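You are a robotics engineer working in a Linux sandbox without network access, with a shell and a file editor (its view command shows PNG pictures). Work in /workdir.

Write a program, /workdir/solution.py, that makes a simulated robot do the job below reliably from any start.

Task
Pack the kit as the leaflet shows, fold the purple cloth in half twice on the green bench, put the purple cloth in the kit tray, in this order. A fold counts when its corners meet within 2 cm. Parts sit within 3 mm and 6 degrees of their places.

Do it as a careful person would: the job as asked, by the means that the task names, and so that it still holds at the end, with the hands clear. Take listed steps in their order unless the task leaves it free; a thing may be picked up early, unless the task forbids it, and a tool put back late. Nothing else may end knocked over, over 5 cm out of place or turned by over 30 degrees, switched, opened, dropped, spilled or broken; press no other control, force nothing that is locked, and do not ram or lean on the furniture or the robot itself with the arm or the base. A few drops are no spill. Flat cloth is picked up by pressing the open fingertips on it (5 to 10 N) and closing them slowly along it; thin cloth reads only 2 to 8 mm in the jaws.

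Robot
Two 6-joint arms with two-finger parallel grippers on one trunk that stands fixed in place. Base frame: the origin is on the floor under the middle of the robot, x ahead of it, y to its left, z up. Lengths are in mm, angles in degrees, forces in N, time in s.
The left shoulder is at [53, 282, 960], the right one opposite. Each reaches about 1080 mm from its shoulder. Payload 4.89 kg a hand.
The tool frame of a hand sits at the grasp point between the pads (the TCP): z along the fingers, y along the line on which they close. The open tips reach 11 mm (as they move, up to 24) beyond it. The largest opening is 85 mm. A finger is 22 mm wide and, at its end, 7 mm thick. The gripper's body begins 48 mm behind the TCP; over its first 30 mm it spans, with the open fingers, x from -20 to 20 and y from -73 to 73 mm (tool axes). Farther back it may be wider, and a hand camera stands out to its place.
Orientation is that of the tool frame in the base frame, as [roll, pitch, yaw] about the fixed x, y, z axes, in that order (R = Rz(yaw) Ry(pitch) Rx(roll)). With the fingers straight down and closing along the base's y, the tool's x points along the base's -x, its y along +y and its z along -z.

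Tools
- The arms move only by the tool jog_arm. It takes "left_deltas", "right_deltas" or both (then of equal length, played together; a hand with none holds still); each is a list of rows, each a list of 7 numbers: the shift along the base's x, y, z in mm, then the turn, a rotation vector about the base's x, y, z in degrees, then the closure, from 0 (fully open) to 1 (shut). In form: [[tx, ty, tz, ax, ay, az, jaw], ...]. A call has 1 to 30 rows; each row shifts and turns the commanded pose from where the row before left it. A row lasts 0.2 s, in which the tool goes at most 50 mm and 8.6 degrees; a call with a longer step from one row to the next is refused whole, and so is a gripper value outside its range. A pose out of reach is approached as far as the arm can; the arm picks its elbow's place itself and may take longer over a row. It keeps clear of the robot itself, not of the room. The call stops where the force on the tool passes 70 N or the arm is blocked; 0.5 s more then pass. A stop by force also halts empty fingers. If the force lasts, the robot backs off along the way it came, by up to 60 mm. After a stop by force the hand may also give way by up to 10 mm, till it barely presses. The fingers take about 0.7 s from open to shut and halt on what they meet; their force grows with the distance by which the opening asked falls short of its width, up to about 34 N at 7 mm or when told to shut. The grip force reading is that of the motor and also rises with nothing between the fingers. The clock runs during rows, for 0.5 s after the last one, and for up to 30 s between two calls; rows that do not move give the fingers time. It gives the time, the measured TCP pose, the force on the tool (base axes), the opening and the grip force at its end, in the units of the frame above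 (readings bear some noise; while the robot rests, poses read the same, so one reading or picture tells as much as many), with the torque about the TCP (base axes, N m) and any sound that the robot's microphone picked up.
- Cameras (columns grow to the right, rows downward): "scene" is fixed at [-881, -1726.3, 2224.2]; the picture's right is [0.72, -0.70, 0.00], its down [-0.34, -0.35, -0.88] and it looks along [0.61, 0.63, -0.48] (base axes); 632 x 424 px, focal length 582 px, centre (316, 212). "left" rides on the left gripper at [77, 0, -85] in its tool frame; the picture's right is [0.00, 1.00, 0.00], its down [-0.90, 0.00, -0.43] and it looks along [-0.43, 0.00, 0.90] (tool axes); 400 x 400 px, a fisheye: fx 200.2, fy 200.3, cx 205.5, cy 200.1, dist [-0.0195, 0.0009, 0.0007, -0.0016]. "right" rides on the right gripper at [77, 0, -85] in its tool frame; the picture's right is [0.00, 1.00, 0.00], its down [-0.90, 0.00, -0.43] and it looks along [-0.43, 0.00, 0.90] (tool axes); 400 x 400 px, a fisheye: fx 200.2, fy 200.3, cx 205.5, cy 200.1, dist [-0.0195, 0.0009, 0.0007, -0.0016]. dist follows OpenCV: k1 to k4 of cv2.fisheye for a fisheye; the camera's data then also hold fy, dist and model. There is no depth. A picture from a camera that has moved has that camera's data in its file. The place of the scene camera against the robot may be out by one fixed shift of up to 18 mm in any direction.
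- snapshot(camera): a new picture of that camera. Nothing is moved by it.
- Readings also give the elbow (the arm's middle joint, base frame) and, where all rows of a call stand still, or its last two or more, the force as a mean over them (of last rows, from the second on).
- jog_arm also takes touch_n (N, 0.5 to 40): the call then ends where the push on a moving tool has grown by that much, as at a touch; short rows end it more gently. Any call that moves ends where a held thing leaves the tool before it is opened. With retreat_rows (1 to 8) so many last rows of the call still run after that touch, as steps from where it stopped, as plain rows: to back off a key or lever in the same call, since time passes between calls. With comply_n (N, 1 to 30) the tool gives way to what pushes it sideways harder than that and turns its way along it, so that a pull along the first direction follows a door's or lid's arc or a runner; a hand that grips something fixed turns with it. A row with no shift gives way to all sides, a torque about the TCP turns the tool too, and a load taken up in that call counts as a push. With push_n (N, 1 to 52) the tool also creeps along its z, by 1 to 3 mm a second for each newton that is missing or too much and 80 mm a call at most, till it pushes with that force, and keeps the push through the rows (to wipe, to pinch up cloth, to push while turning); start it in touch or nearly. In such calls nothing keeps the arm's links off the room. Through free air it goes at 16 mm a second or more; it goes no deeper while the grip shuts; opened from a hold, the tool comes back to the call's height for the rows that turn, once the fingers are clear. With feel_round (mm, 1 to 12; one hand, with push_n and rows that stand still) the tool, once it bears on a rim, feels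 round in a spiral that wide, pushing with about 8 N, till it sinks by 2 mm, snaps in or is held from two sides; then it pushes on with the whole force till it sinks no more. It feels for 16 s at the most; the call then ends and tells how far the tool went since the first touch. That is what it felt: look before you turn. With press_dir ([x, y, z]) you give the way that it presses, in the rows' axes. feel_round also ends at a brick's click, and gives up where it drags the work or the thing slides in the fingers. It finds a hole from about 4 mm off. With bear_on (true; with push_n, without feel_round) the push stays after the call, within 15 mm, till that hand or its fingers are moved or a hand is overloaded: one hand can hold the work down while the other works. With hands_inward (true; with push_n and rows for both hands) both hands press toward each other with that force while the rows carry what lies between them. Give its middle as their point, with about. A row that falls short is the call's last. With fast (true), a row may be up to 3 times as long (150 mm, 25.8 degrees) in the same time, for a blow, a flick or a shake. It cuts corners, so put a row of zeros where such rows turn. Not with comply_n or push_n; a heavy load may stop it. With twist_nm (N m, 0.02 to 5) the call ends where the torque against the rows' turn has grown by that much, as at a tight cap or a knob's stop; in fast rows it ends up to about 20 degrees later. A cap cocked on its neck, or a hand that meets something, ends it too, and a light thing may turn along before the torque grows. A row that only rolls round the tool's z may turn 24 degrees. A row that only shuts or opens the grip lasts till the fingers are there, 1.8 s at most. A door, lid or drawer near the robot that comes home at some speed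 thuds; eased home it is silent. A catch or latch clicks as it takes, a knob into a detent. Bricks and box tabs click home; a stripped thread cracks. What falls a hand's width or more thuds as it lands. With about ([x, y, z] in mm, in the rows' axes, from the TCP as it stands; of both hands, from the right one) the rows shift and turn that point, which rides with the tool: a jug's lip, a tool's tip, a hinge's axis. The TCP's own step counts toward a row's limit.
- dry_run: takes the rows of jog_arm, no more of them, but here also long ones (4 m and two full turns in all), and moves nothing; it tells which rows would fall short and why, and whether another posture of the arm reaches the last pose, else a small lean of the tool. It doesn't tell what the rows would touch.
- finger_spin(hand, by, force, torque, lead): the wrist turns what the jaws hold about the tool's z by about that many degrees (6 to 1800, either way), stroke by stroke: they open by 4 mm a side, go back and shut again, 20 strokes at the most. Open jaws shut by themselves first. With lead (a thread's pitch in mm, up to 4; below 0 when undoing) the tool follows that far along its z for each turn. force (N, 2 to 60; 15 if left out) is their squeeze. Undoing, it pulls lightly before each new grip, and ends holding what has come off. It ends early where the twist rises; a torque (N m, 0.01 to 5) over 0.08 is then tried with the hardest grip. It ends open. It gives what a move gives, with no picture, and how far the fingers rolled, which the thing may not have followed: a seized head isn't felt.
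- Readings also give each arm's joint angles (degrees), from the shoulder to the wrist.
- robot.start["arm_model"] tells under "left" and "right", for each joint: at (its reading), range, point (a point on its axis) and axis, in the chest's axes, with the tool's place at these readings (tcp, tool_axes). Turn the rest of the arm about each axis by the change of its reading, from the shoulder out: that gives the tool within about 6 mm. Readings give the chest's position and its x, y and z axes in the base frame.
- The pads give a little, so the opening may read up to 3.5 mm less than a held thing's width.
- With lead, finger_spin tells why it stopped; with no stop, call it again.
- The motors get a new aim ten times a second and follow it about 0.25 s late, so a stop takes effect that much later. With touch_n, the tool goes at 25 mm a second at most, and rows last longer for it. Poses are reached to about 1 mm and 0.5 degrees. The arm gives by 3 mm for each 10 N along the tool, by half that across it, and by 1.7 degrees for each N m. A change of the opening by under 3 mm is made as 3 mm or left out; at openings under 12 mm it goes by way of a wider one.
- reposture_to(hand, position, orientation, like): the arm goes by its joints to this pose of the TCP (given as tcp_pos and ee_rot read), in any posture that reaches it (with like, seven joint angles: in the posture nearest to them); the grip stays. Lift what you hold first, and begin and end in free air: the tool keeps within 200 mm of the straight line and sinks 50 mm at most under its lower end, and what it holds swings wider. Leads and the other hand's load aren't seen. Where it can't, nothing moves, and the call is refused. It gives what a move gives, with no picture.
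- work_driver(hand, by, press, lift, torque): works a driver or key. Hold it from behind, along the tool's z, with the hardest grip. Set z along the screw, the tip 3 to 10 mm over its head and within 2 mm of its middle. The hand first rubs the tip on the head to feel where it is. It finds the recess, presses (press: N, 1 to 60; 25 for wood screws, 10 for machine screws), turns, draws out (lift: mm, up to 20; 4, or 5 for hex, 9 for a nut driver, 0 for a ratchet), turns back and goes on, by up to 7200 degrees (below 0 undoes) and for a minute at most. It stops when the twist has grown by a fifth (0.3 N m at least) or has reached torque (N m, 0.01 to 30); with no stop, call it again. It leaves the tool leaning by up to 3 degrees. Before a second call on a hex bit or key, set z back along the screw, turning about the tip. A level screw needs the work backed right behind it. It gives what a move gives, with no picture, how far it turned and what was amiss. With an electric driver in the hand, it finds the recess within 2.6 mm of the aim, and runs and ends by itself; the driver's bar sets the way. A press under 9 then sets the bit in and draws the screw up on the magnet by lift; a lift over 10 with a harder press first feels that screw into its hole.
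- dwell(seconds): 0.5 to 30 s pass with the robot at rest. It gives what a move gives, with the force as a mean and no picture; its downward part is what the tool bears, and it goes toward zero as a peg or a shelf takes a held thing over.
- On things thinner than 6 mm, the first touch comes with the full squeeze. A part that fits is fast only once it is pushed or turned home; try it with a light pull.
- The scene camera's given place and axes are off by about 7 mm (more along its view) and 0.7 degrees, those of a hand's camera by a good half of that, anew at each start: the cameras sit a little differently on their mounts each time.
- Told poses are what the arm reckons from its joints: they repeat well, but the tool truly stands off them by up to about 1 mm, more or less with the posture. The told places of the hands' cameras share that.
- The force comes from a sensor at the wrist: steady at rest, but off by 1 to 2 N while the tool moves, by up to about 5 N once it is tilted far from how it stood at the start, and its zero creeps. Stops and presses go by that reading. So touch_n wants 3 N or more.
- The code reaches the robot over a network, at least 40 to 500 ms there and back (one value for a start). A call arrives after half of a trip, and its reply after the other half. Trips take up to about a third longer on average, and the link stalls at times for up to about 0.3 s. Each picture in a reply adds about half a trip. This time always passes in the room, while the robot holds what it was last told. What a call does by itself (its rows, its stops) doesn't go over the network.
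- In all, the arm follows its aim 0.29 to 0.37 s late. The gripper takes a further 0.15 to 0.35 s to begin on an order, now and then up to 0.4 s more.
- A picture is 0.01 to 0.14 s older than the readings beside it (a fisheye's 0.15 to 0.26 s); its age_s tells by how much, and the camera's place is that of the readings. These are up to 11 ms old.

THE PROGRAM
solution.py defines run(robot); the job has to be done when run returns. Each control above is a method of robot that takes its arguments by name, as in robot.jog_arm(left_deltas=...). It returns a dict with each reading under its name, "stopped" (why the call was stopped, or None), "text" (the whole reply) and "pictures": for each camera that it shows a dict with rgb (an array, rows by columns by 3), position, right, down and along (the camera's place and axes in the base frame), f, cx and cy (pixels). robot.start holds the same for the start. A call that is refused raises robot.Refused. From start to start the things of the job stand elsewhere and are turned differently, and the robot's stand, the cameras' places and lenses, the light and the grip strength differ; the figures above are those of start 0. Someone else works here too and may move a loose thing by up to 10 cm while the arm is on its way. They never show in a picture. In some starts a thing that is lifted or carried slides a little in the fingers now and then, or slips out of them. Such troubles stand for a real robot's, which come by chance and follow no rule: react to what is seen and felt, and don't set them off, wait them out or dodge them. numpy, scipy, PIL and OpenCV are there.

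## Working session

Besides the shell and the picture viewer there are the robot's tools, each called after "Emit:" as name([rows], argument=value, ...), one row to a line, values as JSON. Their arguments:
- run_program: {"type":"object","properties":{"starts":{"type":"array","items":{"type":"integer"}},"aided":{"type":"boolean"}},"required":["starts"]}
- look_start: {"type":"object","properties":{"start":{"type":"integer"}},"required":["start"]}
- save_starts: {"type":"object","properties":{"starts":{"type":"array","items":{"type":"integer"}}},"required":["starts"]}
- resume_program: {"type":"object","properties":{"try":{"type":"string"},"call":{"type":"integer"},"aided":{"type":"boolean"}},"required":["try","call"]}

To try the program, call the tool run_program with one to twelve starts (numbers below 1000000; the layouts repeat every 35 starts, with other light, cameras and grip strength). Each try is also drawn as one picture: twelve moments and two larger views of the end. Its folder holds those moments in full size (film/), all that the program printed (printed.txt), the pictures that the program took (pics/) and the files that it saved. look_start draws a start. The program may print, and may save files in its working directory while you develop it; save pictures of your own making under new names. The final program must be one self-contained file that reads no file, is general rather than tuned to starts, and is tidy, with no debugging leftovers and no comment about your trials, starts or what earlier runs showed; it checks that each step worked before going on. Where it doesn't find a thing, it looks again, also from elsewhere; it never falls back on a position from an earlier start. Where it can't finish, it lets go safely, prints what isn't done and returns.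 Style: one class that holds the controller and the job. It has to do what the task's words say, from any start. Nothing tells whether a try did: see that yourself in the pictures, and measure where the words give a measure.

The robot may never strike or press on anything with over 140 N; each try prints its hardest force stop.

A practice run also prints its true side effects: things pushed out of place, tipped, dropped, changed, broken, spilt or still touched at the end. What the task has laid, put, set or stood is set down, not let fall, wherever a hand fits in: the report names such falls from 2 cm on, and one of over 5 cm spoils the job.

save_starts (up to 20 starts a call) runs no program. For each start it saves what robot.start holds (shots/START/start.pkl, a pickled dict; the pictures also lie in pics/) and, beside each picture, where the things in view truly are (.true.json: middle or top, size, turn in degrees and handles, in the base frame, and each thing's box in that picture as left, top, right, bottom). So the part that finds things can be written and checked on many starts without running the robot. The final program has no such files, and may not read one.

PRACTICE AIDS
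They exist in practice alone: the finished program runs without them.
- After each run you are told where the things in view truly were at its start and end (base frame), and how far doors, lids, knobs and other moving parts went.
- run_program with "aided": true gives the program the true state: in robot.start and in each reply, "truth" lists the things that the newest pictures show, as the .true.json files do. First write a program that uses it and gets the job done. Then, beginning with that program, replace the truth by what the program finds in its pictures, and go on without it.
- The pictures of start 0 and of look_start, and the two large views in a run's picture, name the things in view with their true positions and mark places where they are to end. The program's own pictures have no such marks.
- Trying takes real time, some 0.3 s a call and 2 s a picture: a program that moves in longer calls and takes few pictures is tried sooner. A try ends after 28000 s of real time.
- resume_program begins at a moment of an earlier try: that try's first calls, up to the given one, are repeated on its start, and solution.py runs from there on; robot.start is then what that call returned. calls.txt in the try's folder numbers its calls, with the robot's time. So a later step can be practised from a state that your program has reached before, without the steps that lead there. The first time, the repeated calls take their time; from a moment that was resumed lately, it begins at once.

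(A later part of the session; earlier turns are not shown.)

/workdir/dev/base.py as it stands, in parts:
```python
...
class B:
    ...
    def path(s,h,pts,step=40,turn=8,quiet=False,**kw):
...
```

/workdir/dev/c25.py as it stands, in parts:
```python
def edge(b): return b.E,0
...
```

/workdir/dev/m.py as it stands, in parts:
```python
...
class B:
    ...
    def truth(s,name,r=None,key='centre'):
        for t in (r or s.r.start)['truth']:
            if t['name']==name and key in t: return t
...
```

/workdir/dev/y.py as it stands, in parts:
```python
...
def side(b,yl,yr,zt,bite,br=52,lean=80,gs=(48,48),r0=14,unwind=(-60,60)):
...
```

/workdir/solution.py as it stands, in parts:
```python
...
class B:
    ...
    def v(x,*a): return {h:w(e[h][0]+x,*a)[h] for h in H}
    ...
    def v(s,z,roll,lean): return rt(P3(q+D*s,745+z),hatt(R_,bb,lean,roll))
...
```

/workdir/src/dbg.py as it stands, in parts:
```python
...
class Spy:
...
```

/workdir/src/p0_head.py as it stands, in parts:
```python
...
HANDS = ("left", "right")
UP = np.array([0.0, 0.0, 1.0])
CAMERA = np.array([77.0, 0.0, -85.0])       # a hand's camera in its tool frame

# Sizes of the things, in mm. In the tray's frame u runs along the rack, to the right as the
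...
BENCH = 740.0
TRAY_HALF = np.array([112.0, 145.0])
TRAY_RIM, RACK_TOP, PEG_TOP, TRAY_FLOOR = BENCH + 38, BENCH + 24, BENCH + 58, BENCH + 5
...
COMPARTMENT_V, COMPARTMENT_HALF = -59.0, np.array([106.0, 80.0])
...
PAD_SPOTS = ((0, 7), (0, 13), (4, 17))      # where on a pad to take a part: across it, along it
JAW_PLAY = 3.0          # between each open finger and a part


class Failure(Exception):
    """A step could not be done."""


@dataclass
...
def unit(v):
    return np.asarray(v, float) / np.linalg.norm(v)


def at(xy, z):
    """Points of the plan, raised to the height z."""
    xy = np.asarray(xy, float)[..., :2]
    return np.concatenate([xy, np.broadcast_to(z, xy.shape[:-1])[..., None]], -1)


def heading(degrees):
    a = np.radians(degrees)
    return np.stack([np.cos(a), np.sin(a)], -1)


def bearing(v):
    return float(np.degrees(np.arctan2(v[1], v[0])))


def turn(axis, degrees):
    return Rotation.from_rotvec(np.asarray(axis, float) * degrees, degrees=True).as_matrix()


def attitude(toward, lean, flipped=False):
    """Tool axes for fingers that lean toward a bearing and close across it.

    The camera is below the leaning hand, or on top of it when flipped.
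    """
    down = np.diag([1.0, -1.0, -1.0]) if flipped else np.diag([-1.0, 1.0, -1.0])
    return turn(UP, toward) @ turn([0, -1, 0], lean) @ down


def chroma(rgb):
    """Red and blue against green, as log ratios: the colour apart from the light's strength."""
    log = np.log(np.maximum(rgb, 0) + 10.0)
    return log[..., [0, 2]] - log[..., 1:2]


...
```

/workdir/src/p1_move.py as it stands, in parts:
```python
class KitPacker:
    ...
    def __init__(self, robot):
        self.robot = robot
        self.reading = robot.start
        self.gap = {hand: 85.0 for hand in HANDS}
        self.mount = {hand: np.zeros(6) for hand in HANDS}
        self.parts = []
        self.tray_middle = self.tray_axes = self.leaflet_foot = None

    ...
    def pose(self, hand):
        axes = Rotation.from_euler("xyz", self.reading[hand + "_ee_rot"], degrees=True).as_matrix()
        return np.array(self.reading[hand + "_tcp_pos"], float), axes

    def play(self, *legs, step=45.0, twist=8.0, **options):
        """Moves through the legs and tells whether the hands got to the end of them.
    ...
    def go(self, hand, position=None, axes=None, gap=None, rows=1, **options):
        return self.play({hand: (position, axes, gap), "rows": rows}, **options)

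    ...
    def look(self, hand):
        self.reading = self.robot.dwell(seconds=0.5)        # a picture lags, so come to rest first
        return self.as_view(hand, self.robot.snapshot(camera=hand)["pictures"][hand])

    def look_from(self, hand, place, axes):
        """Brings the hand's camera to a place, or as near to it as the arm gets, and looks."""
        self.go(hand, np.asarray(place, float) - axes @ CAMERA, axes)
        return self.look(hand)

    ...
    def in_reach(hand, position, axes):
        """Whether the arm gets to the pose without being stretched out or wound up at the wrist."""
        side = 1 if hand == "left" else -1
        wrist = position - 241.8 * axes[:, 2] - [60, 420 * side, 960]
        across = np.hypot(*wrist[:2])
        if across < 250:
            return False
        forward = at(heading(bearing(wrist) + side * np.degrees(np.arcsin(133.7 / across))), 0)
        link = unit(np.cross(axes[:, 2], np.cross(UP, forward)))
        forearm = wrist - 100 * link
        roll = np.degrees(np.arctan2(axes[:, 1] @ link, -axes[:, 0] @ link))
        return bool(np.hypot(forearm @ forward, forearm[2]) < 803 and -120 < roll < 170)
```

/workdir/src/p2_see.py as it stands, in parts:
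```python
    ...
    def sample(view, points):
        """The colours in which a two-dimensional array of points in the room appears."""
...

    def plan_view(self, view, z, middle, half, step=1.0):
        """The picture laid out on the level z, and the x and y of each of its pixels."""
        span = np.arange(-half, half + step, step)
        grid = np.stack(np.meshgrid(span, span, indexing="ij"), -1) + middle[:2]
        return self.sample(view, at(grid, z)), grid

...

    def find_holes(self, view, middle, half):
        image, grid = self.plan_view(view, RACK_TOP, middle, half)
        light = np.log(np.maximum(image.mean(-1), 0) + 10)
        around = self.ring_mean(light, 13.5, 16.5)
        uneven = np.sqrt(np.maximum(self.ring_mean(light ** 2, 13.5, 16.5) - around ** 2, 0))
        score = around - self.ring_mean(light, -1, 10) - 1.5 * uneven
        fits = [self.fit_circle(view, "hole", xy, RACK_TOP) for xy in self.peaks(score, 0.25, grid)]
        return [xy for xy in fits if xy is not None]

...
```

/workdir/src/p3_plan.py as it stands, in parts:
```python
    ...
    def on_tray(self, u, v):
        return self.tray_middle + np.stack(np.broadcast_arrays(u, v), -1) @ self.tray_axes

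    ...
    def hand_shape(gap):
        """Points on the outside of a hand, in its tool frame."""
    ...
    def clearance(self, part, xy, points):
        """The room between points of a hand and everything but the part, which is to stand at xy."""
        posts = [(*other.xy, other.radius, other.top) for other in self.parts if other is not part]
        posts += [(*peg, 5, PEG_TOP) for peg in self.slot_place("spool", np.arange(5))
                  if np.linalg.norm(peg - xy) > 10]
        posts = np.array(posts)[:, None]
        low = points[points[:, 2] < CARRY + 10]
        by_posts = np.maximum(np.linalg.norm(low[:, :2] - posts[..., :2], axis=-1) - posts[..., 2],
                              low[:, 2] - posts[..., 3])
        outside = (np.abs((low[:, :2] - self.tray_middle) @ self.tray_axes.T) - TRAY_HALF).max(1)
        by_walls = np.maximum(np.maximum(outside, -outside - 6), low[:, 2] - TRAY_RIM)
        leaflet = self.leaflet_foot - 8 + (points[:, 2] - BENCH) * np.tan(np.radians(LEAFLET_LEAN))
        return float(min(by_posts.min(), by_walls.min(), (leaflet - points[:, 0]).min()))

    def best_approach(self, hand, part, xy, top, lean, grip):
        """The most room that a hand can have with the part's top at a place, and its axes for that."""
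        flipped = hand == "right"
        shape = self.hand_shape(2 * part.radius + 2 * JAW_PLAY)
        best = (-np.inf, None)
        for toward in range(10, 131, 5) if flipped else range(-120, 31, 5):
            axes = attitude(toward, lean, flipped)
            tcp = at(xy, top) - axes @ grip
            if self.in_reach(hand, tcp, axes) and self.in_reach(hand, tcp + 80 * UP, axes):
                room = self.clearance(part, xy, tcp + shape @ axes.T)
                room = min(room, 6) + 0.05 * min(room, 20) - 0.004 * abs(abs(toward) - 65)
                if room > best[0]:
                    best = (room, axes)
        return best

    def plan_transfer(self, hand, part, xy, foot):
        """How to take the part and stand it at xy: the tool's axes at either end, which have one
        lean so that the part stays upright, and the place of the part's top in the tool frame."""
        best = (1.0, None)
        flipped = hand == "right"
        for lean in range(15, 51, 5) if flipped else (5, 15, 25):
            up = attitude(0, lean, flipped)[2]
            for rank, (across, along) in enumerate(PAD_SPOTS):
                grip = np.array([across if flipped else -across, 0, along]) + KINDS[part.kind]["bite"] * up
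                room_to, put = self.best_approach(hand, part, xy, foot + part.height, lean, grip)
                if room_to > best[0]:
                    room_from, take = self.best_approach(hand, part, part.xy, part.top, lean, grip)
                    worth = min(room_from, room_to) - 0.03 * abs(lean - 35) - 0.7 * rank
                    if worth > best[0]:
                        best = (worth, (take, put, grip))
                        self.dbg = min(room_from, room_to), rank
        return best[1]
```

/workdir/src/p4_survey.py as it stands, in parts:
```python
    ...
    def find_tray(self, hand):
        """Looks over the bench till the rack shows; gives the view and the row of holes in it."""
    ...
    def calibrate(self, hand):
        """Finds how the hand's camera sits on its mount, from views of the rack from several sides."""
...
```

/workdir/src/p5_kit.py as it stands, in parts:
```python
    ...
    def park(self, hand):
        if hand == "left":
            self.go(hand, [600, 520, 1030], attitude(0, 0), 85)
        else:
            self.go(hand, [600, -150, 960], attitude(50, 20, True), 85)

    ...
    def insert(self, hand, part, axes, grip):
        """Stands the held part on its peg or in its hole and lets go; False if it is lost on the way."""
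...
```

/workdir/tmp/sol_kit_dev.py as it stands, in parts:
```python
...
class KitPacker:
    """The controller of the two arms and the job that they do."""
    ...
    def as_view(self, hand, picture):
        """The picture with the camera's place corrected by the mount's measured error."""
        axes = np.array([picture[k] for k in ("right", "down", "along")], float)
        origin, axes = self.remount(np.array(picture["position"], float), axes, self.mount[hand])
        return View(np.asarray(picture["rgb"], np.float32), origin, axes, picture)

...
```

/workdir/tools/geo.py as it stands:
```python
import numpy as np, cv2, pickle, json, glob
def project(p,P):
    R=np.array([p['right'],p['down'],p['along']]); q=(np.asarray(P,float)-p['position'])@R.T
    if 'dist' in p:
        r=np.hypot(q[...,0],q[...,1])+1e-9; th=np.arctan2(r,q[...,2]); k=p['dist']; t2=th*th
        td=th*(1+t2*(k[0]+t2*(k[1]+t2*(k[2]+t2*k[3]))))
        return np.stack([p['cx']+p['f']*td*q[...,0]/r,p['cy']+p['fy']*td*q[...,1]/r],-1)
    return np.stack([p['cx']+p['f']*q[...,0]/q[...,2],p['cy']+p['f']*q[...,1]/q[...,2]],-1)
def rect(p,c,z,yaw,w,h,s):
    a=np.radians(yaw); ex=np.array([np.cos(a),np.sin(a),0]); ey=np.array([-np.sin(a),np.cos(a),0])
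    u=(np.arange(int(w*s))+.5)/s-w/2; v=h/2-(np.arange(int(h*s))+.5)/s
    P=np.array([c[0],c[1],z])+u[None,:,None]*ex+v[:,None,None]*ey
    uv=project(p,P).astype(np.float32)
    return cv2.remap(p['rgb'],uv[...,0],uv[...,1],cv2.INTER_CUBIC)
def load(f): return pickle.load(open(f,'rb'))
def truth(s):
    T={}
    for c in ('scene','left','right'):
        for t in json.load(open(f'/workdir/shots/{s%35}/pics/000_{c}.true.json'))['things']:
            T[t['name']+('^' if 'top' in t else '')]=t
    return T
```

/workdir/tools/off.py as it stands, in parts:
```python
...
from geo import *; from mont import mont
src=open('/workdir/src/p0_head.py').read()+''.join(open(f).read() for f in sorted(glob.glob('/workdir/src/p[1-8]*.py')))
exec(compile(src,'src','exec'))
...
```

```bash
cd /workdir; cp -r src tmp/src_bak1; python - <<'EOF'
import re
def sub(f,a,b,n=1):
    s=open(f).read(); assert a in s,(f,a); open(f,'w').write(s.replace(a,b))
sub('src/p0_head.py','''def attitude(toward, lean, flipped=False):
    """Tool axes for fingers that lean toward a bearing and close across it.

    The camera is below the leaning hand, or on top of it when flipped.
    """
    down = np.diag([1.0, -1.0, -1.0]) if flipped else np.diag([-1.0, 1.0, -1.0])
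    return turn(UP, toward) @ turn([0, -1, 0], lean) @ down
''','''def attitude(toward, lean, roll=0):
    """Tool axes for fingers that lean toward a bearing.

    With no roll they close across that bearing, and the camera is below the leaning hand.
    """
    return turn(UP, toward) @ turn([0, -1, 0], lean) @ turn(UP, roll) @ np.diag([-1.0, 1.0, -1.0])


def disc(radius):
    return cv2.getStructuringElement(cv2.MORPH_ELLIPSE, (2 * radius + 1, 2 * radius + 1))
''')
sub('src/p0_head.py','''CAMERA = np.array([77.0, 0.0, -85.0])       # a hand's camera in its tool frame
''','''SIDE = {"left": 1, "right": -1}
ROLL = {"left": 0, "right": 180}            # the right hand works with its camera on top
CAMERA = np.array([77.0, 0.0, -85.0])       # a hand's camera in its tool frame
FINGER_TIP = 24.0                           # how far shut fingers reach beyond the TCP
''')
sub('src/p0_head.py','''JAW_PLAY = 3.0          # between each open finger and a part
''','''JAW_PLAY = 3.0          # between each open finger and a part

CLOTH = 262.0           # a side of the open cloth
CLOTH_TOP = BENCH + 1
OVERHANG = 65.0         # how far the once folded cloth hangs over the bench's edge to be taken
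DOWNWARD = [0, 0, -1]
''')
for f in ('src/p4_survey.py','src/p5_kit.py'):
    s=open(f).read(); s=re.sub(r'(attitude\([^()]*), True\)',r'\1, 180)',s); open(f,'w').write(s)
sub('src/p3_plan.py','attitude(toward, lean, flipped)','attitude(toward, lean, ROLL[hand])')
sub('src/p3_plan.py','attitude(0, lean, flipped)','attitude(0, lean, ROLL[hand])')
sub('src/p3_plan.py','min(by_posts.min(), by_walls.min(), ','min(by_posts.min(initial=99), by_walls.min(initial=99), ')
sub('src/p1_move.py','side = 1 if hand == "left" else -1','side = SIDE[hand]')
sub('src/p1_move.py','self.tray_middle = self.tray_axes = self.leaflet_foot = None','self.tray_middle = self.tray_axes = self.leaflet_foot = self.edge = None')
EOF
cat > src/p6_cloth_see.py <<'EOF'
    # ------------------------------------------------------------------ seeing the cloth

    def cloth_outline(self, view, points, least=4000):
        """Those of a plane's grid of points that lie on the cloth's outline; None if no cloth shows."""
        image = self.sample(view, points)
        tint = chroma(image)
        purple = (tint.sum(-1) > 0.6) & (tint[..., 1] > tint[..., 0]) & (tint[..., 0] > 0)
        labels = ndimage.label(cv2.morphologyEx(purple.astype(np.uint8), cv2.MORPH_CLOSE, disc(6)))[0]
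        body = labels == np.bincount(labels[purple], minlength=2)[1:].argmax() + 1
        if body.sum() < least:
            return None
        bench = (tint[..., 0] < -0.15) & (tint[..., 1] > -0.45)
        blue = image[..., 2] - image[..., 1] * (np.exp(np.median(tint[bench, 1])) if bench.sum() > 200 else 0.85)
        hem = (cv2.dilate(body.astype(np.uint8), disc(9)) > 0) & (blue > 0.45 * np.median(blue[body & purple]))
        whole = cv2.morphologyEx((body | hem).astype(np.uint8), cv2.MORPH_CLOSE, disc(3))
        outline = max(cv2.findContours(whole, cv2.RETR_EXTERNAL, cv2.CHAIN_APPROX_NONE)[0], key=cv2.contourArea)
        return points[outline[:, 0, 1], outline[:, 0, 0]]

    @staticmethod
    def corner(outline, direction):
        """The corner of an outline that points in a direction."""
        reach = outline @ direction
        return np.average(outline, 0, np.exp(reach - reach.max())) + 1.8 * direction

    def cloth_corners(self, view, middle, half, z=CLOTH_TOP):
        """The corners of the lying cloth: near left, near right, far right, far left; or None."""
        outline = self.cloth_outline(view, at(plan_grid(middle, half), z))
        if outline is None or np.abs(outline[:, :2] - middle[:2]).max() > half - 2:
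            return None
        yaw = (cv2.minAreaRect(outline[:, :2].astype(np.float32))[2] + 45) % 90 - 45
        return np.array([self.corner(outline[:, :2], way) for way in heading(yaw + np.array([135, 225, 315, 45]))])

    def see_cloth(self, near=None, height=215):
        """The corners of the cloth on the bench, seen from right above its middle."""
        places = [] if near is None else [at(near, BENCH + height)]
        places += [(820, 400, 1060), (740, 300, 1080), (780, 540, 1080), (880, 330, 1040)]
        for place in places:
            self.go("left", gap=85)
            view = self.look_from("left", place, attitude(0, 0))
            corners = self.cloth_corners(view, view.origin, 330)
            if corners is not None and np.linalg.norm(corners.mean(0) - view.origin[:2]) > 45:
                view = self.look_from("left", at(corners.mean(0), BENCH + height), attitude(0, 0))
                corners = self.cloth_corners(view, view.origin, 260)
            if corners is not None:
                return corners
        raise Failure("the cloth is not to be seen")

    def find_edge(self, y):
        """Finds how far ahead the bench's near edge is, from right above it."""
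        x = 615.0
        for shift in (0, 60, -60, 120):
            view = self.look_from("left", (x, y + shift, 960), attitude(0, 0))
            image, grid = self.plan_view(view, BENCH, view.origin, 130)
            green = chroma(image).sum(-1) < -0.2
            green &= chroma(image)[..., 0] < -0.12
            if green.mean() < 0.05:
                x += 60
                continue
            level = image[..., 1] - image[..., 0]
            top = ndimage.binary_opening(level > 0.4 * np.median(level[green]), np.ones((7, 1)))
            starts = grid[top.argmax(0), 0, 0][top.any(0)]
            x = float(np.percentile(starts, 30))
            if abs(x - view.origin[0]) < 40 and np.mean(np.abs(starts - x) < 4) > 0.35:
                self.edge = x
                return
        raise Failure("the bench's edge is not to be seen")

    def see_flap(self, y):
        """The lower left corner of the cloth that hangs over the bench's edge, which should be near y."""
        view = self.look_from("left", (self.edge - 95, y, 885), attitude(0, 0))
        grid = plan_grid(np.array([y, BENCH - 90]), 70)
        outline = self.cloth_outline(view, np.insert(grid, 0, self.edge + 2, -1), 1200)
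        return None if outline is None else self.corner(outline, unit([0, 1, -1]))

    def see_corner(self, view, near, way):
        """The corner of the lying cloth that should be near a point and point along a bearing, or None."""
        outline = self.cloth_outline(view, at(plan_grid(near, 40), CLOTH_TOP), 300)
        corner = None if outline is None else self.corner(outline[:, :2], heading(way))
        return corner if corner is not None and np.abs(corner - near).max() < 30 else None

EOF
cat > src/p7_cloth.py <<'EOF'
    # ------------------------------------------------------------------ handling the cloth

    @staticmethod
    def tips_at(point, axes, gap=None):
        """A hand's part of a leg that puts the middle of its shut fingertips at a point."""
        return np.asarray(point, float) - FINGER_TIP * axes[:, 2], axes, gap

    def lowest_tip_at(self, point, axes, gap=None):
        """As tips_at, but for the lower edge of the fingertips of a leaning hand."""
        return self.tips_at(point + 11 * np.clip(axes[2, 0] / 0.2, -1, 1) * axes[:, 0], axes, gap)

    def press(self, spots, gap, force, level):
        """Sets open fingertips down on the cloth; spots maps hands to (xy, axes)."""
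        self.play(*({hand: self.lowest_tip_at(at(xy, z), axes, gap) for hand, (xy, axes) in spots.items()}
                    for z in (level + 45, level)), step=40)
        for _ in range(3):
            self.play({**dict.fromkeys(spots, (None, None, None)), "rows": 10}, push_n=force, press_dir=DOWNWARD)
            if all(self.reading[hand + "_contact_force"][2] > force - 4 for hand in spots):
                break

    def pinch(self, spots, gap, level, rows):
        """Pinches the cloth up off the bench, and tells whether each hand has some of it."""
        self.press(spots, gap, 8, level)
        for _ in range(3):
            if self.play({**dict.fromkeys(spots, (None, None, 0)), "rows": rows}, push_n=8, press_dir=DOWNWARD):
                break
        self.play({**{hand: (self.pose(hand)[0] + 4 * UP, None, None) for hand in spots}, "rows": 3}, {"rows": 2})
        return self.has_cloth(*spots)

    def has_cloth(self, *hands):
        return all(0.7 < self.reading[hand + "_finger_gap"] < 15 for hand in hands)

    def unpinch(self, hands, gap):
        """Lets a pinched fold go and smooths it out."""
        self.play({**dict.fromkeys(hands, (None, None, None)), "rows": 6}, push_n=6, press_dir=DOWNWARD)
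        self.play({**dict.fromkeys(hands, (None, None, gap)), "rows": 8}, push_n=6, press_dir=DOWNWARD)
        self.play({hand: (self.pose(hand)[0] + 70 * UP, None, None) for hand in hands}, step=20)

    def slide(self, start, yaw, path, end_yaw, level=CLOTH_TOP):
        """Presses the left fingertips on the cloth and slides it along a path, turning it on the way."""
        self.go("left", at(start, 850), attitude(yaw, 0), 80)
        self.press({"left": (start, attitude(yaw, 0))}, 80, 7, level)
        z = self.pose("left")[0][2]
        yaws = np.linspace(yaw, end_yaw, len(path) + 1)[1:]
        self.play(*({"left": (at(xy, z), attitude(way, 0), None)} for xy, way in zip(path, yaws)),
                  step=12, twist=3.5, push_n=7, press_dir=DOWNWARD)
        self.go("left", at(self.pose("left")[0], 800), step=40)

    def tray_wall(self):
        """How far to the left the tray reaches."""
        return self.on_tray(*(TRAY_HALF * [[1, 1], [1, -1], [-1, 1], [-1, -1]]).T)[:, 1].max()

    def first_fold_legs(self, spots, ahead):
        """The way of the pinched middle of the cloth: up till both halves hang, then down toward the robot."""
        across = np.cross(UP, at(ahead, 0))
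        return [{hand: self.lowest_tip_at(at(xy + forward * ahead, BENCH + up), turn(across, -pitch) @ axes)
                 for hand, (xy, axes) in spots.items()}
                for forward, up, pitch in ((0, 20, 0), (10, 60, 8), (40, 145, 20), (40, 118, 20), (-20, 96, 30),
                                           (-85, 32, 45), (-105, 10, 45))]

    def plan_first_fold(self):
        """Where the cloth's middle is to lie, and how the right hand leans to get to it over the tray."""
        best, shape = (-np.inf, None), self.hand_shape(32)
        for aside in range(0, 90, 8):
            middle = np.array([self.edge + CLOTH / 2 + 5, self.tray_wall() + CLOTH / 2 + 14 + aside])
            for lean in range(10, 50, 2):
                spot = middle - [0, CLOTH / 2 - 14], attitude(90, lean, 180)
                poses = [self.lowest_tip_at(at(spot[0] + [ahead, 0], BENCH), spot[1]) for ahead in (0, 20)]
                poses += [leg["right"] for leg in self.first_fold_legs({"right": spot}, heading(0))]
                if all(self.in_reach("right", position, axes) for position, axes, _ in poses):
                    room = min(self.clearance(None, middle, position + shape @ axes.T) for position, axes, _ in poses)
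                    worth = min(room, 10) - 0.02 * aside - 0.05 * lean
                    if worth > best[0]:
                        best = (worth, (middle, lean))
        if best[1] is None:
            raise Failure("the tray leaves no room to fold the cloth within reach")
        return best[1]

    def lay_out(self, middle, near):
        """Slides the open cloth till it lies square to the bench around a point; gives its corners."""
        for _ in range(4):
            corners = self.see_cloth(near)
            yaw = bearing(corners[0] + corners[3] - corners[1] - corners[2]) - 90
            if np.abs(np.linalg.norm(corners - np.roll(corners, 1, 0), axis=1) - CLOTH).max() > 25:
                raise Failure("the cloth does not lie open")
            if np.linalg.norm(corners.mean(0) - middle) < 9 and abs(yaw) < 4:
                return corners
            self.slide(corners.mean(0) - 60 * heading(yaw), yaw, [middle - [60, 0]], 0, BENCH - 3)
            near = middle
        raise Failure("the cloth does not slide to its place")

    def fold_once(self, near):
        """Pinches the cloth at both ends of its middle line, lifts it and lays it down doubled."""
        middle, lean = self.plan_first_fold()
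        for _ in range(3):
            corners = self.lay_out(middle, near)
            yaw = bearing(corners[0] + corners[3] - corners[1] - corners[2]) - 90
            ahead, left = heading(yaw), heading(yaw + 90)
            spots = {"left": (corners[[0, 3]].mean(0) - 16 * left + 6 * ahead, attitude(yaw - 90, 8)),
                     "right": (corners[[1, 2]].mean(0) + 12 * left - 1.5 * ahead, attitude(yaw + 90, lean, 180))}
            over = {hand: self.lowest_tip_at(at(xy, BENCH + 130), axes, 32) for hand, (xy, axes) in spots.items()}
            self.play({"left": (at(middle + [-20, 150], 920), attitude(-45, 0), None)}, over)
            if self.pinch(spots, 32, BENCH + 5, 6):
                legs = self.first_fold_legs(spots, ahead)
                self.play(legs[0], step=15)
                if self.halves_match(spots, corners, ahead):
                    break
            self.unpinch(HANDS, 32)
            self.park("right")
            near = middle
        else:
            raise Failure("the cloth cannot be pinched up")
        self.play(*legs[1:3], step=15)
        held = self.has_cloth(*HANDS)
        self.play(*legs[3:], step=12)
        self.play({**dict.fromkeys(HANDS, (None, None, 16)), "rows": 2})
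        self.play(*({hand: (self.pose(hand)[0] + at(-back * ahead, up), None, None) for hand in HANDS}
                    for back, up in ((25, 6), (40, 60), (40, 130))), step=15)
        self.park("right")
        strip = self.see_cloth(middle - [40, 0])
        sides = np.linalg.norm(strip - np.roll(strip, 1, 0), axis=1)
        if not held or np.abs(sides - CLOTH * np.array([0.5, 1, 0.5, 1])).max() > 25:
            raise Failure("the first fold has not come out right")
        return strip

    def halves_match(self, spots, corners, ahead):
        return True

    def hang_over_edge(self, strip):
        """Turns the doubled cloth end on to the robot and slides that end over the bench's edge.

        Gives the lower left corner of the flap that hangs there and the far left corner on the bench.
        """
        x, wall = self.edge + CLOTH / 2 + 4, self.tray_wall()
        y = min(wall + 150, np.sqrt(1040 ** 2 - (self.edge + 120) ** 2) - 372)
        yaw = bearing(strip[3] - strip[2]) - 90
        self.slide(strip[2:].mean(0) - 64 * heading(yaw), yaw - 90, [(x, wall + 160), (x, wall + 150), (x, y)], 0)
        strip = self.see_cloth((x, y))
        yaw = bearing(strip[3] - strip[0])
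        start = strip[0] + (OVERHANG + 29) * heading(yaw) - 68 * heading(yaw + 90)
        self.slide(start, yaw, [(self.edge + 25, y)], 0)
        view = self.look_from("left", (self.edge + 130, y + 30, 955), attitude(0, 0))
        far = self.see_corner(view, np.array([self.edge + CLOTH - OVERHANG, y + CLOTH / 4]), 45)
        flap = self.see_flap(y + CLOTH / 4)
        if far is None or flap is None or abs(BENCH - flap[2] - OVERHANG - 6) > 12:
            raise Failure("the cloth does not hang over the bench's edge as it should")
        return flap, far

    @staticmethod
    def sideways(hand, inward, lean, roll):
        """Tool axes for a hand that points at the cloth from its own side, mirrored for the other hand."""
        return attitude(-SIDE[hand] * inward, lean, ROLL[hand] + SIDE[hand] * roll)

    def take_flap(self, ys, z):
        """Closes both hands on the hanging flap by its faces, each from its own side."""
        gaps = {"left": 48, "right": 66}

        def leg(back, out, shut=False):
            poses = {}
            for hand in HANDS:
                axes = self.sideways(hand, 52, 80, 14)
                point = np.array([self.edge + 36.4 - 0.633 * gaps[hand], ys[hand] + SIDE[hand] * out, z])
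                poses[hand] = self.tips_at(point - back * axes[:, 2], axes, 0 if shut else gaps[hand])
            return poses

        self.play(*({"right": ([560, -50, 950], attitude(60, 20, roll), None)} for roll in (-60, 60)),
                  {"left": ([self.edge - 40, ys["left"] + 120, 850], self.sideways("left", 52, 35, 0), gaps["left"]),
                   "right": ([self.edge - 60, ys["right"] - 160, 860], self.sideways("right", 52, 40, 45), gaps["right"])},
                  leg(70, 14), step=30)
        for _ in range(3):
            self.play(leg(25, 12), step=30)
            self.play(leg(-3, 0), step=10, touch_n=8)
            self.reading = self.robot.dwell(seconds=0.5)
            self.play({**leg(0, 0, shut=True), "rows": 6}, {"rows": 3})
            if self.has_cloth(*HANDS):
                return
            self.play({**leg(0, 0), "rows": 5})
            z += 5
        raise Failure("the hanging end of the cloth cannot be taken")

    def fold_twice(self, strip):
        """Takes the doubled cloth by its near end and turns that over onto the far end."""
        flap, far = self.hang_over_edge(strip)
        ys = {"left": flap[1] - 29.5, "right": flap[1] - 109.5}
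        z = min(flap[2] + 16, BENCH - 52)
        self.take_flap(ys, z)
        lowest = {"left": 0, "right": BENCH + (46 if ys["right"] - self.tray_wall() < 90 else 21)}

        def leg(x, level, roll, share, slack):
            return {hand: self.tips_at(
                [x, ys[hand] - SIDE[hand] * slack, max(level, lowest[hand] * (share > 0.5))],
                self.sideways(hand, 52 + share * {"left": 23, "right": 6}[hand], 80 - 32 * min(1, 1.3 * share),
                              min(roll, {"left": 255, "right": 260}[hand]))) for hand in HANDS}

        crease = far[0] - CLOTH / 2 - 2
        self.play(leg(self.edge - 22, z + 6, 34, 0, 3.6), leg(self.edge - 30, BENCH - 5, 90, 0.1, 12),
                  leg(self.edge - 22, BENCH + 35, 135, 0.2, 12), leg(self.edge + 15, BENCH + 75, 165, 0.35, 12),
                  leg(crease, BENCH + 98, 185, 0.5, 12), step=12)
        seen = self.see_corner(self.look("left"), far - [8, 0], 45)       # the far end gives a little
        far = far - [8, 0] if seen is None else seen
        shift = far[1] - 26 - ys["left"]
        ys = {hand: y + shift for hand, y in ys.items()}
        self.play(leg(crease + 65, BENCH + 65, 215, 0.8, 9.6), leg(far[0] - 27, BENCH + 32, 270, 1, 4.8),
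                  leg(far[0] - 19, BENCH + 14, 270, 1, 2), step=10)
        self.play({**dict.fromkeys(HANDS, (None, None, 14)), "rows": 3})
        self.play(*({hand: (self.pose(hand)[0] + [10, SIDE[hand] * out, up], None, None) for hand in HANDS}
                    for out, up in ((24, 6), (44, 60))), step=8)
        self.play({"left": ([self.edge + 100, ys["left"] + 20, 880], self.sideways("left", 30, 20, 100), None),
                   "right": ([600, -50, 950], attitude(60, 20, -90), None)})
        square = self.see_cloth(far - CLOTH / 4, 190)
        if np.abs(np.linalg.norm(square - np.roll(square, 1, 0), axis=1) - CLOTH / 2).max() > 28:
            raise Failure("the second fold has not come out right")
        return square

    def stow(self, square):
        """Pinches the folded cloth across its four loose corners, so that they stay together,
        and lays it into the tray's compartment."""
        self.find_tray("left")
        out = unit(square[3] - square.mean(0))
        spot, axes = square[3] - 34 * out, attitude(bearing(out), 0)
        self.go("left", at(spot, 870), axes, 85)
        if not self.pinch({"left": (spot, axes)}, 85, BENCH + 8, 12):
            raise Failure("the folded cloth cannot be pinched up")
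        self.play(*({"left": self.lowest_tip_at(at(spot - back * out, BENCH + up), axes)}
                    for back, up in ((15, 50), (90, 180), (90, 250))), step=14)
        yaw = bearing(self.tray_axes[0]) % 180 - 90
        out, axes = heading(yaw + 45), attitude(yaw + 45, 0)
        spot = self.on_tray(0, COMPARTMENT_V) - 3 * heading(yaw) - 15 * heading(yaw + 90) + 64 * out
        self.play({"left": self.lowest_tip_at(at(spot - 95 * out, BENCH + 250), axes), "right": ([600, -250, 950], None, None)},
                  step=25)
        self.play(*({"left": self.lowest_tip_at(at(spot - back * out, TRAY_FLOOR + up), axes)}
                    for back, up in ((95, 161), (92, 120), (46, 86), (-5, 26), (0, 7))), step=10)
        self.go("left", gap=30, rows=6)
        self.go("left", self.pose("left")[0] + 60 * UP, step=20)
        view = self.look_from("left", at(self.on_tray(0, COMPARTMENT_V), 950), attitude(0, 0))

    def do_cloth(self):
        near = self.see_cloth().mean(0)
        self.find_edge(near[1])
        self.stow(self.fold_twice(self.fold_once(near)))

EOF
python - <<'EOF'
def sub(f,a,b,n=1):
    s=open(f).read(); assert a in s,(f,a); open(f,'w').write(s.replace(a,b))
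sub('/workdir/src/p2_see.py','''        span = np.arange(-half, half + step, step)
        grid = np.stack(np.meshgrid(span, span, indexing="ij"), -1) + middle[:2]
''','''        grid = plan_grid(middle, half)
''')
sub('/workdir/src/p2_see.py','middle, half, step=1.0)','middle, half)')
sub('/workdir/src/p0_head.py','def disc(radius):','''def plan_grid(middle, half):
    """A square of points around a middle, a millimetre apart."""
    span = np.arange(-half, half + 1.0)
    return np.stack(np.meshgrid(span, span, indexing="ij"), -1) + middle[:2]


def disc(radius):''')
EOF
cat >> src/dbg.py <<'EOF'
def I(v): return None if v is None else np.round(v).astype(int).tolist()
def spread(C): return int(round(np.linalg.norm(C[:, None] - C, axis=-1).max()))
class Dev2(Dev):
    def C(s):
        t = s.robot.truth.get('purple cloth'); return None if t is None else np.array(t['own_corners'])
    def do_cloth(s):
        super().do_cloth(); s.prc('f3')
    def prc(s, tag):
        C = s.C()
        if C is not None: M = C - C.mean(0); print('\n ', tag, spread(C), 'x', I(M[:, 0]), 'y', I(M[:, 1]), 'z', I(C[:, 2] - 741), end=' ')
    def find_edge(s, y):
        super().find_edge(y); t = s.robot.truth.get('green bench^'); print('edge', t and round(s.edge - t['top'][0] + 283, 1), end=' ')
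    def plan_first_fold(s):
        r = super().plan_first_fold(); print('plan', round(r[0][1] - s.tray_wall()), r[1], end=' '); return r
    def lay_out(s, m, n):
        c = super().lay_out(m, n); C = s.C(); print('flat', C is not None and I(c - C[:, :2]), end=' '); return c
    def halves_match(s, spots, corners, ahead):
        if SAVE: s.look('left'); s.look('right')
        return super().halves_match(spots, corners, ahead)
    def fold_once(s, near):
        c = super().fold_once(near); C = s.C()
        if C is not None: print('\n  f1', I((C[0] - C[3])[:2]), I((C[1] - C[2])[:2]), 'seen', I(c[3] - C[[0, 3], :2].mean(0)), I(c[2] - C[1:3, :2].mean(0)), end=' ')
        return c
    def see_flap(s, y):
        c = super().see_flap(y); C = s.C(); print('flap', c is not None and C is not None and (I(c - C[0]), I(c - C[3])), end=' '); return c
    def see_corner(s, view, near, way):
        c = super().see_corner(view, near, way); C = s.C(); print('far', c is not None and C is not None and I(c - C[1:3, :2].mean(0)), end=' '); return c
    def fold_twice(s, strip):
        c = super().fold_twice(strip); s.prc('f2'); C = s.C(); print('seen', C is not None and I(c[3] - C[:, :2].mean(0)), end=''); return c
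    def cloth_only(s):
        s.calibrate('left')
        s.play({"left": ([600, 520, 1030], attitude(0, 0), None), "right": ([700, -220, 1000], attitude(-70, 0), None)}, {"right": ([600, -150, 960], attitude(50, 20, 180), None)})
        s.leaflet_foot = 980; s.do_cloth()
SAVE = True
def run(robot):
    d = Dev2(Spy(robot))
    try: d.cloth_only()
    except Exception: print(traceback.format_exc()[-500:])
EOF
./build.sh src/dbg.py
```

```text
1200 solution.py
```

```bash
cd /workdir; cat > tmp/t1.py <<'EOF'
import sys,glob,pickle,time; sys.path[:0]=['/workdir','/workdir/tools']
from solution import *
import geo
class R: start={}
k=KitPacker(R)
for s in range(0,35,2):
    d=pickle.load(open(f'shots/{s}/start.pkl','rb')); v=k.as_view('left',d['pictures']['left']); T=geo.truth(s); C=np.array(T['purple cloth']['own_corners'])[:,:2]
    t=time.time(); o=k.cloth_outline(v,at(plan_grid(C.mean(0),300),741)); t=time.time()-t
    k.look_from=lambda *a:v
    v.origin
    try: k.find_edge(300); e=k.edge-T['green bench^']['top'][0]+283
    except Failure: e=None
    c=k.cloth_corners(v,C.mean(0),300)
    print(s,I(c-C) if c is not None else None,e and round(e),round(t,2))
EOF
python tmp/t1.py
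```

```text
0 [[-4, -4], [-4, 2], [-9, 5], [-12, -61]] 5 0.08
2 [[3, -16], [1, 3], [-4, 6], [-8, -21]] None 0.09
4 [[3, -19], [-4, 0], [-14, 3], [7, -100]] None 0.06
6 [[19, -62], [-1, 7], [-9, 11], [3, -53]] None 0.06
8 [[-11, -101], [5, -5], [-3, 2], [-21, -66]] None 0.05
10 [[1, -110], [-3, 0], [-20, 8], [-45, -108]] None 0.04
12 [[6, -22], [0, 0], [-76, -7], [-60, -35]] None 0.05
14 [[0, -4], [1, -1], [-2, 2], [1, -14]] 9 0.04
16 [[-3, -13], [-5, -1], [-13, 1], [-58, -21]] 6 0.04
18 [[-3, -3], [-5, -3], [-5, 2], [-8, -15]] None 0.04
20 [[-2, -8], [-3, 0], [-12, 4], [-14, -20]] None 0.05
22 [[0, -14], [-1, -3], [-10, 1], [-11, -63]] None 0.07
24 [[6, -5], [4, 3], [-2, 2], [2, -6]] 15 0.07
26 [[8, -12], [4, 4], [1, 6], [0, -18]] 13 0.07
28 [[12, -50], [4, 7], [0, 10], [-2, -94]] None 0.06
30 [[1, 3], [-2, 5], [-1, 8], [-1, -19]] 8 0.06
32 [[14, -4], [7, 4], [4, 3], [11, -19]] None 0.06
34 [[11, -64], [-2, 5], [-16, 9], [-14, -61]] None 0.05
```

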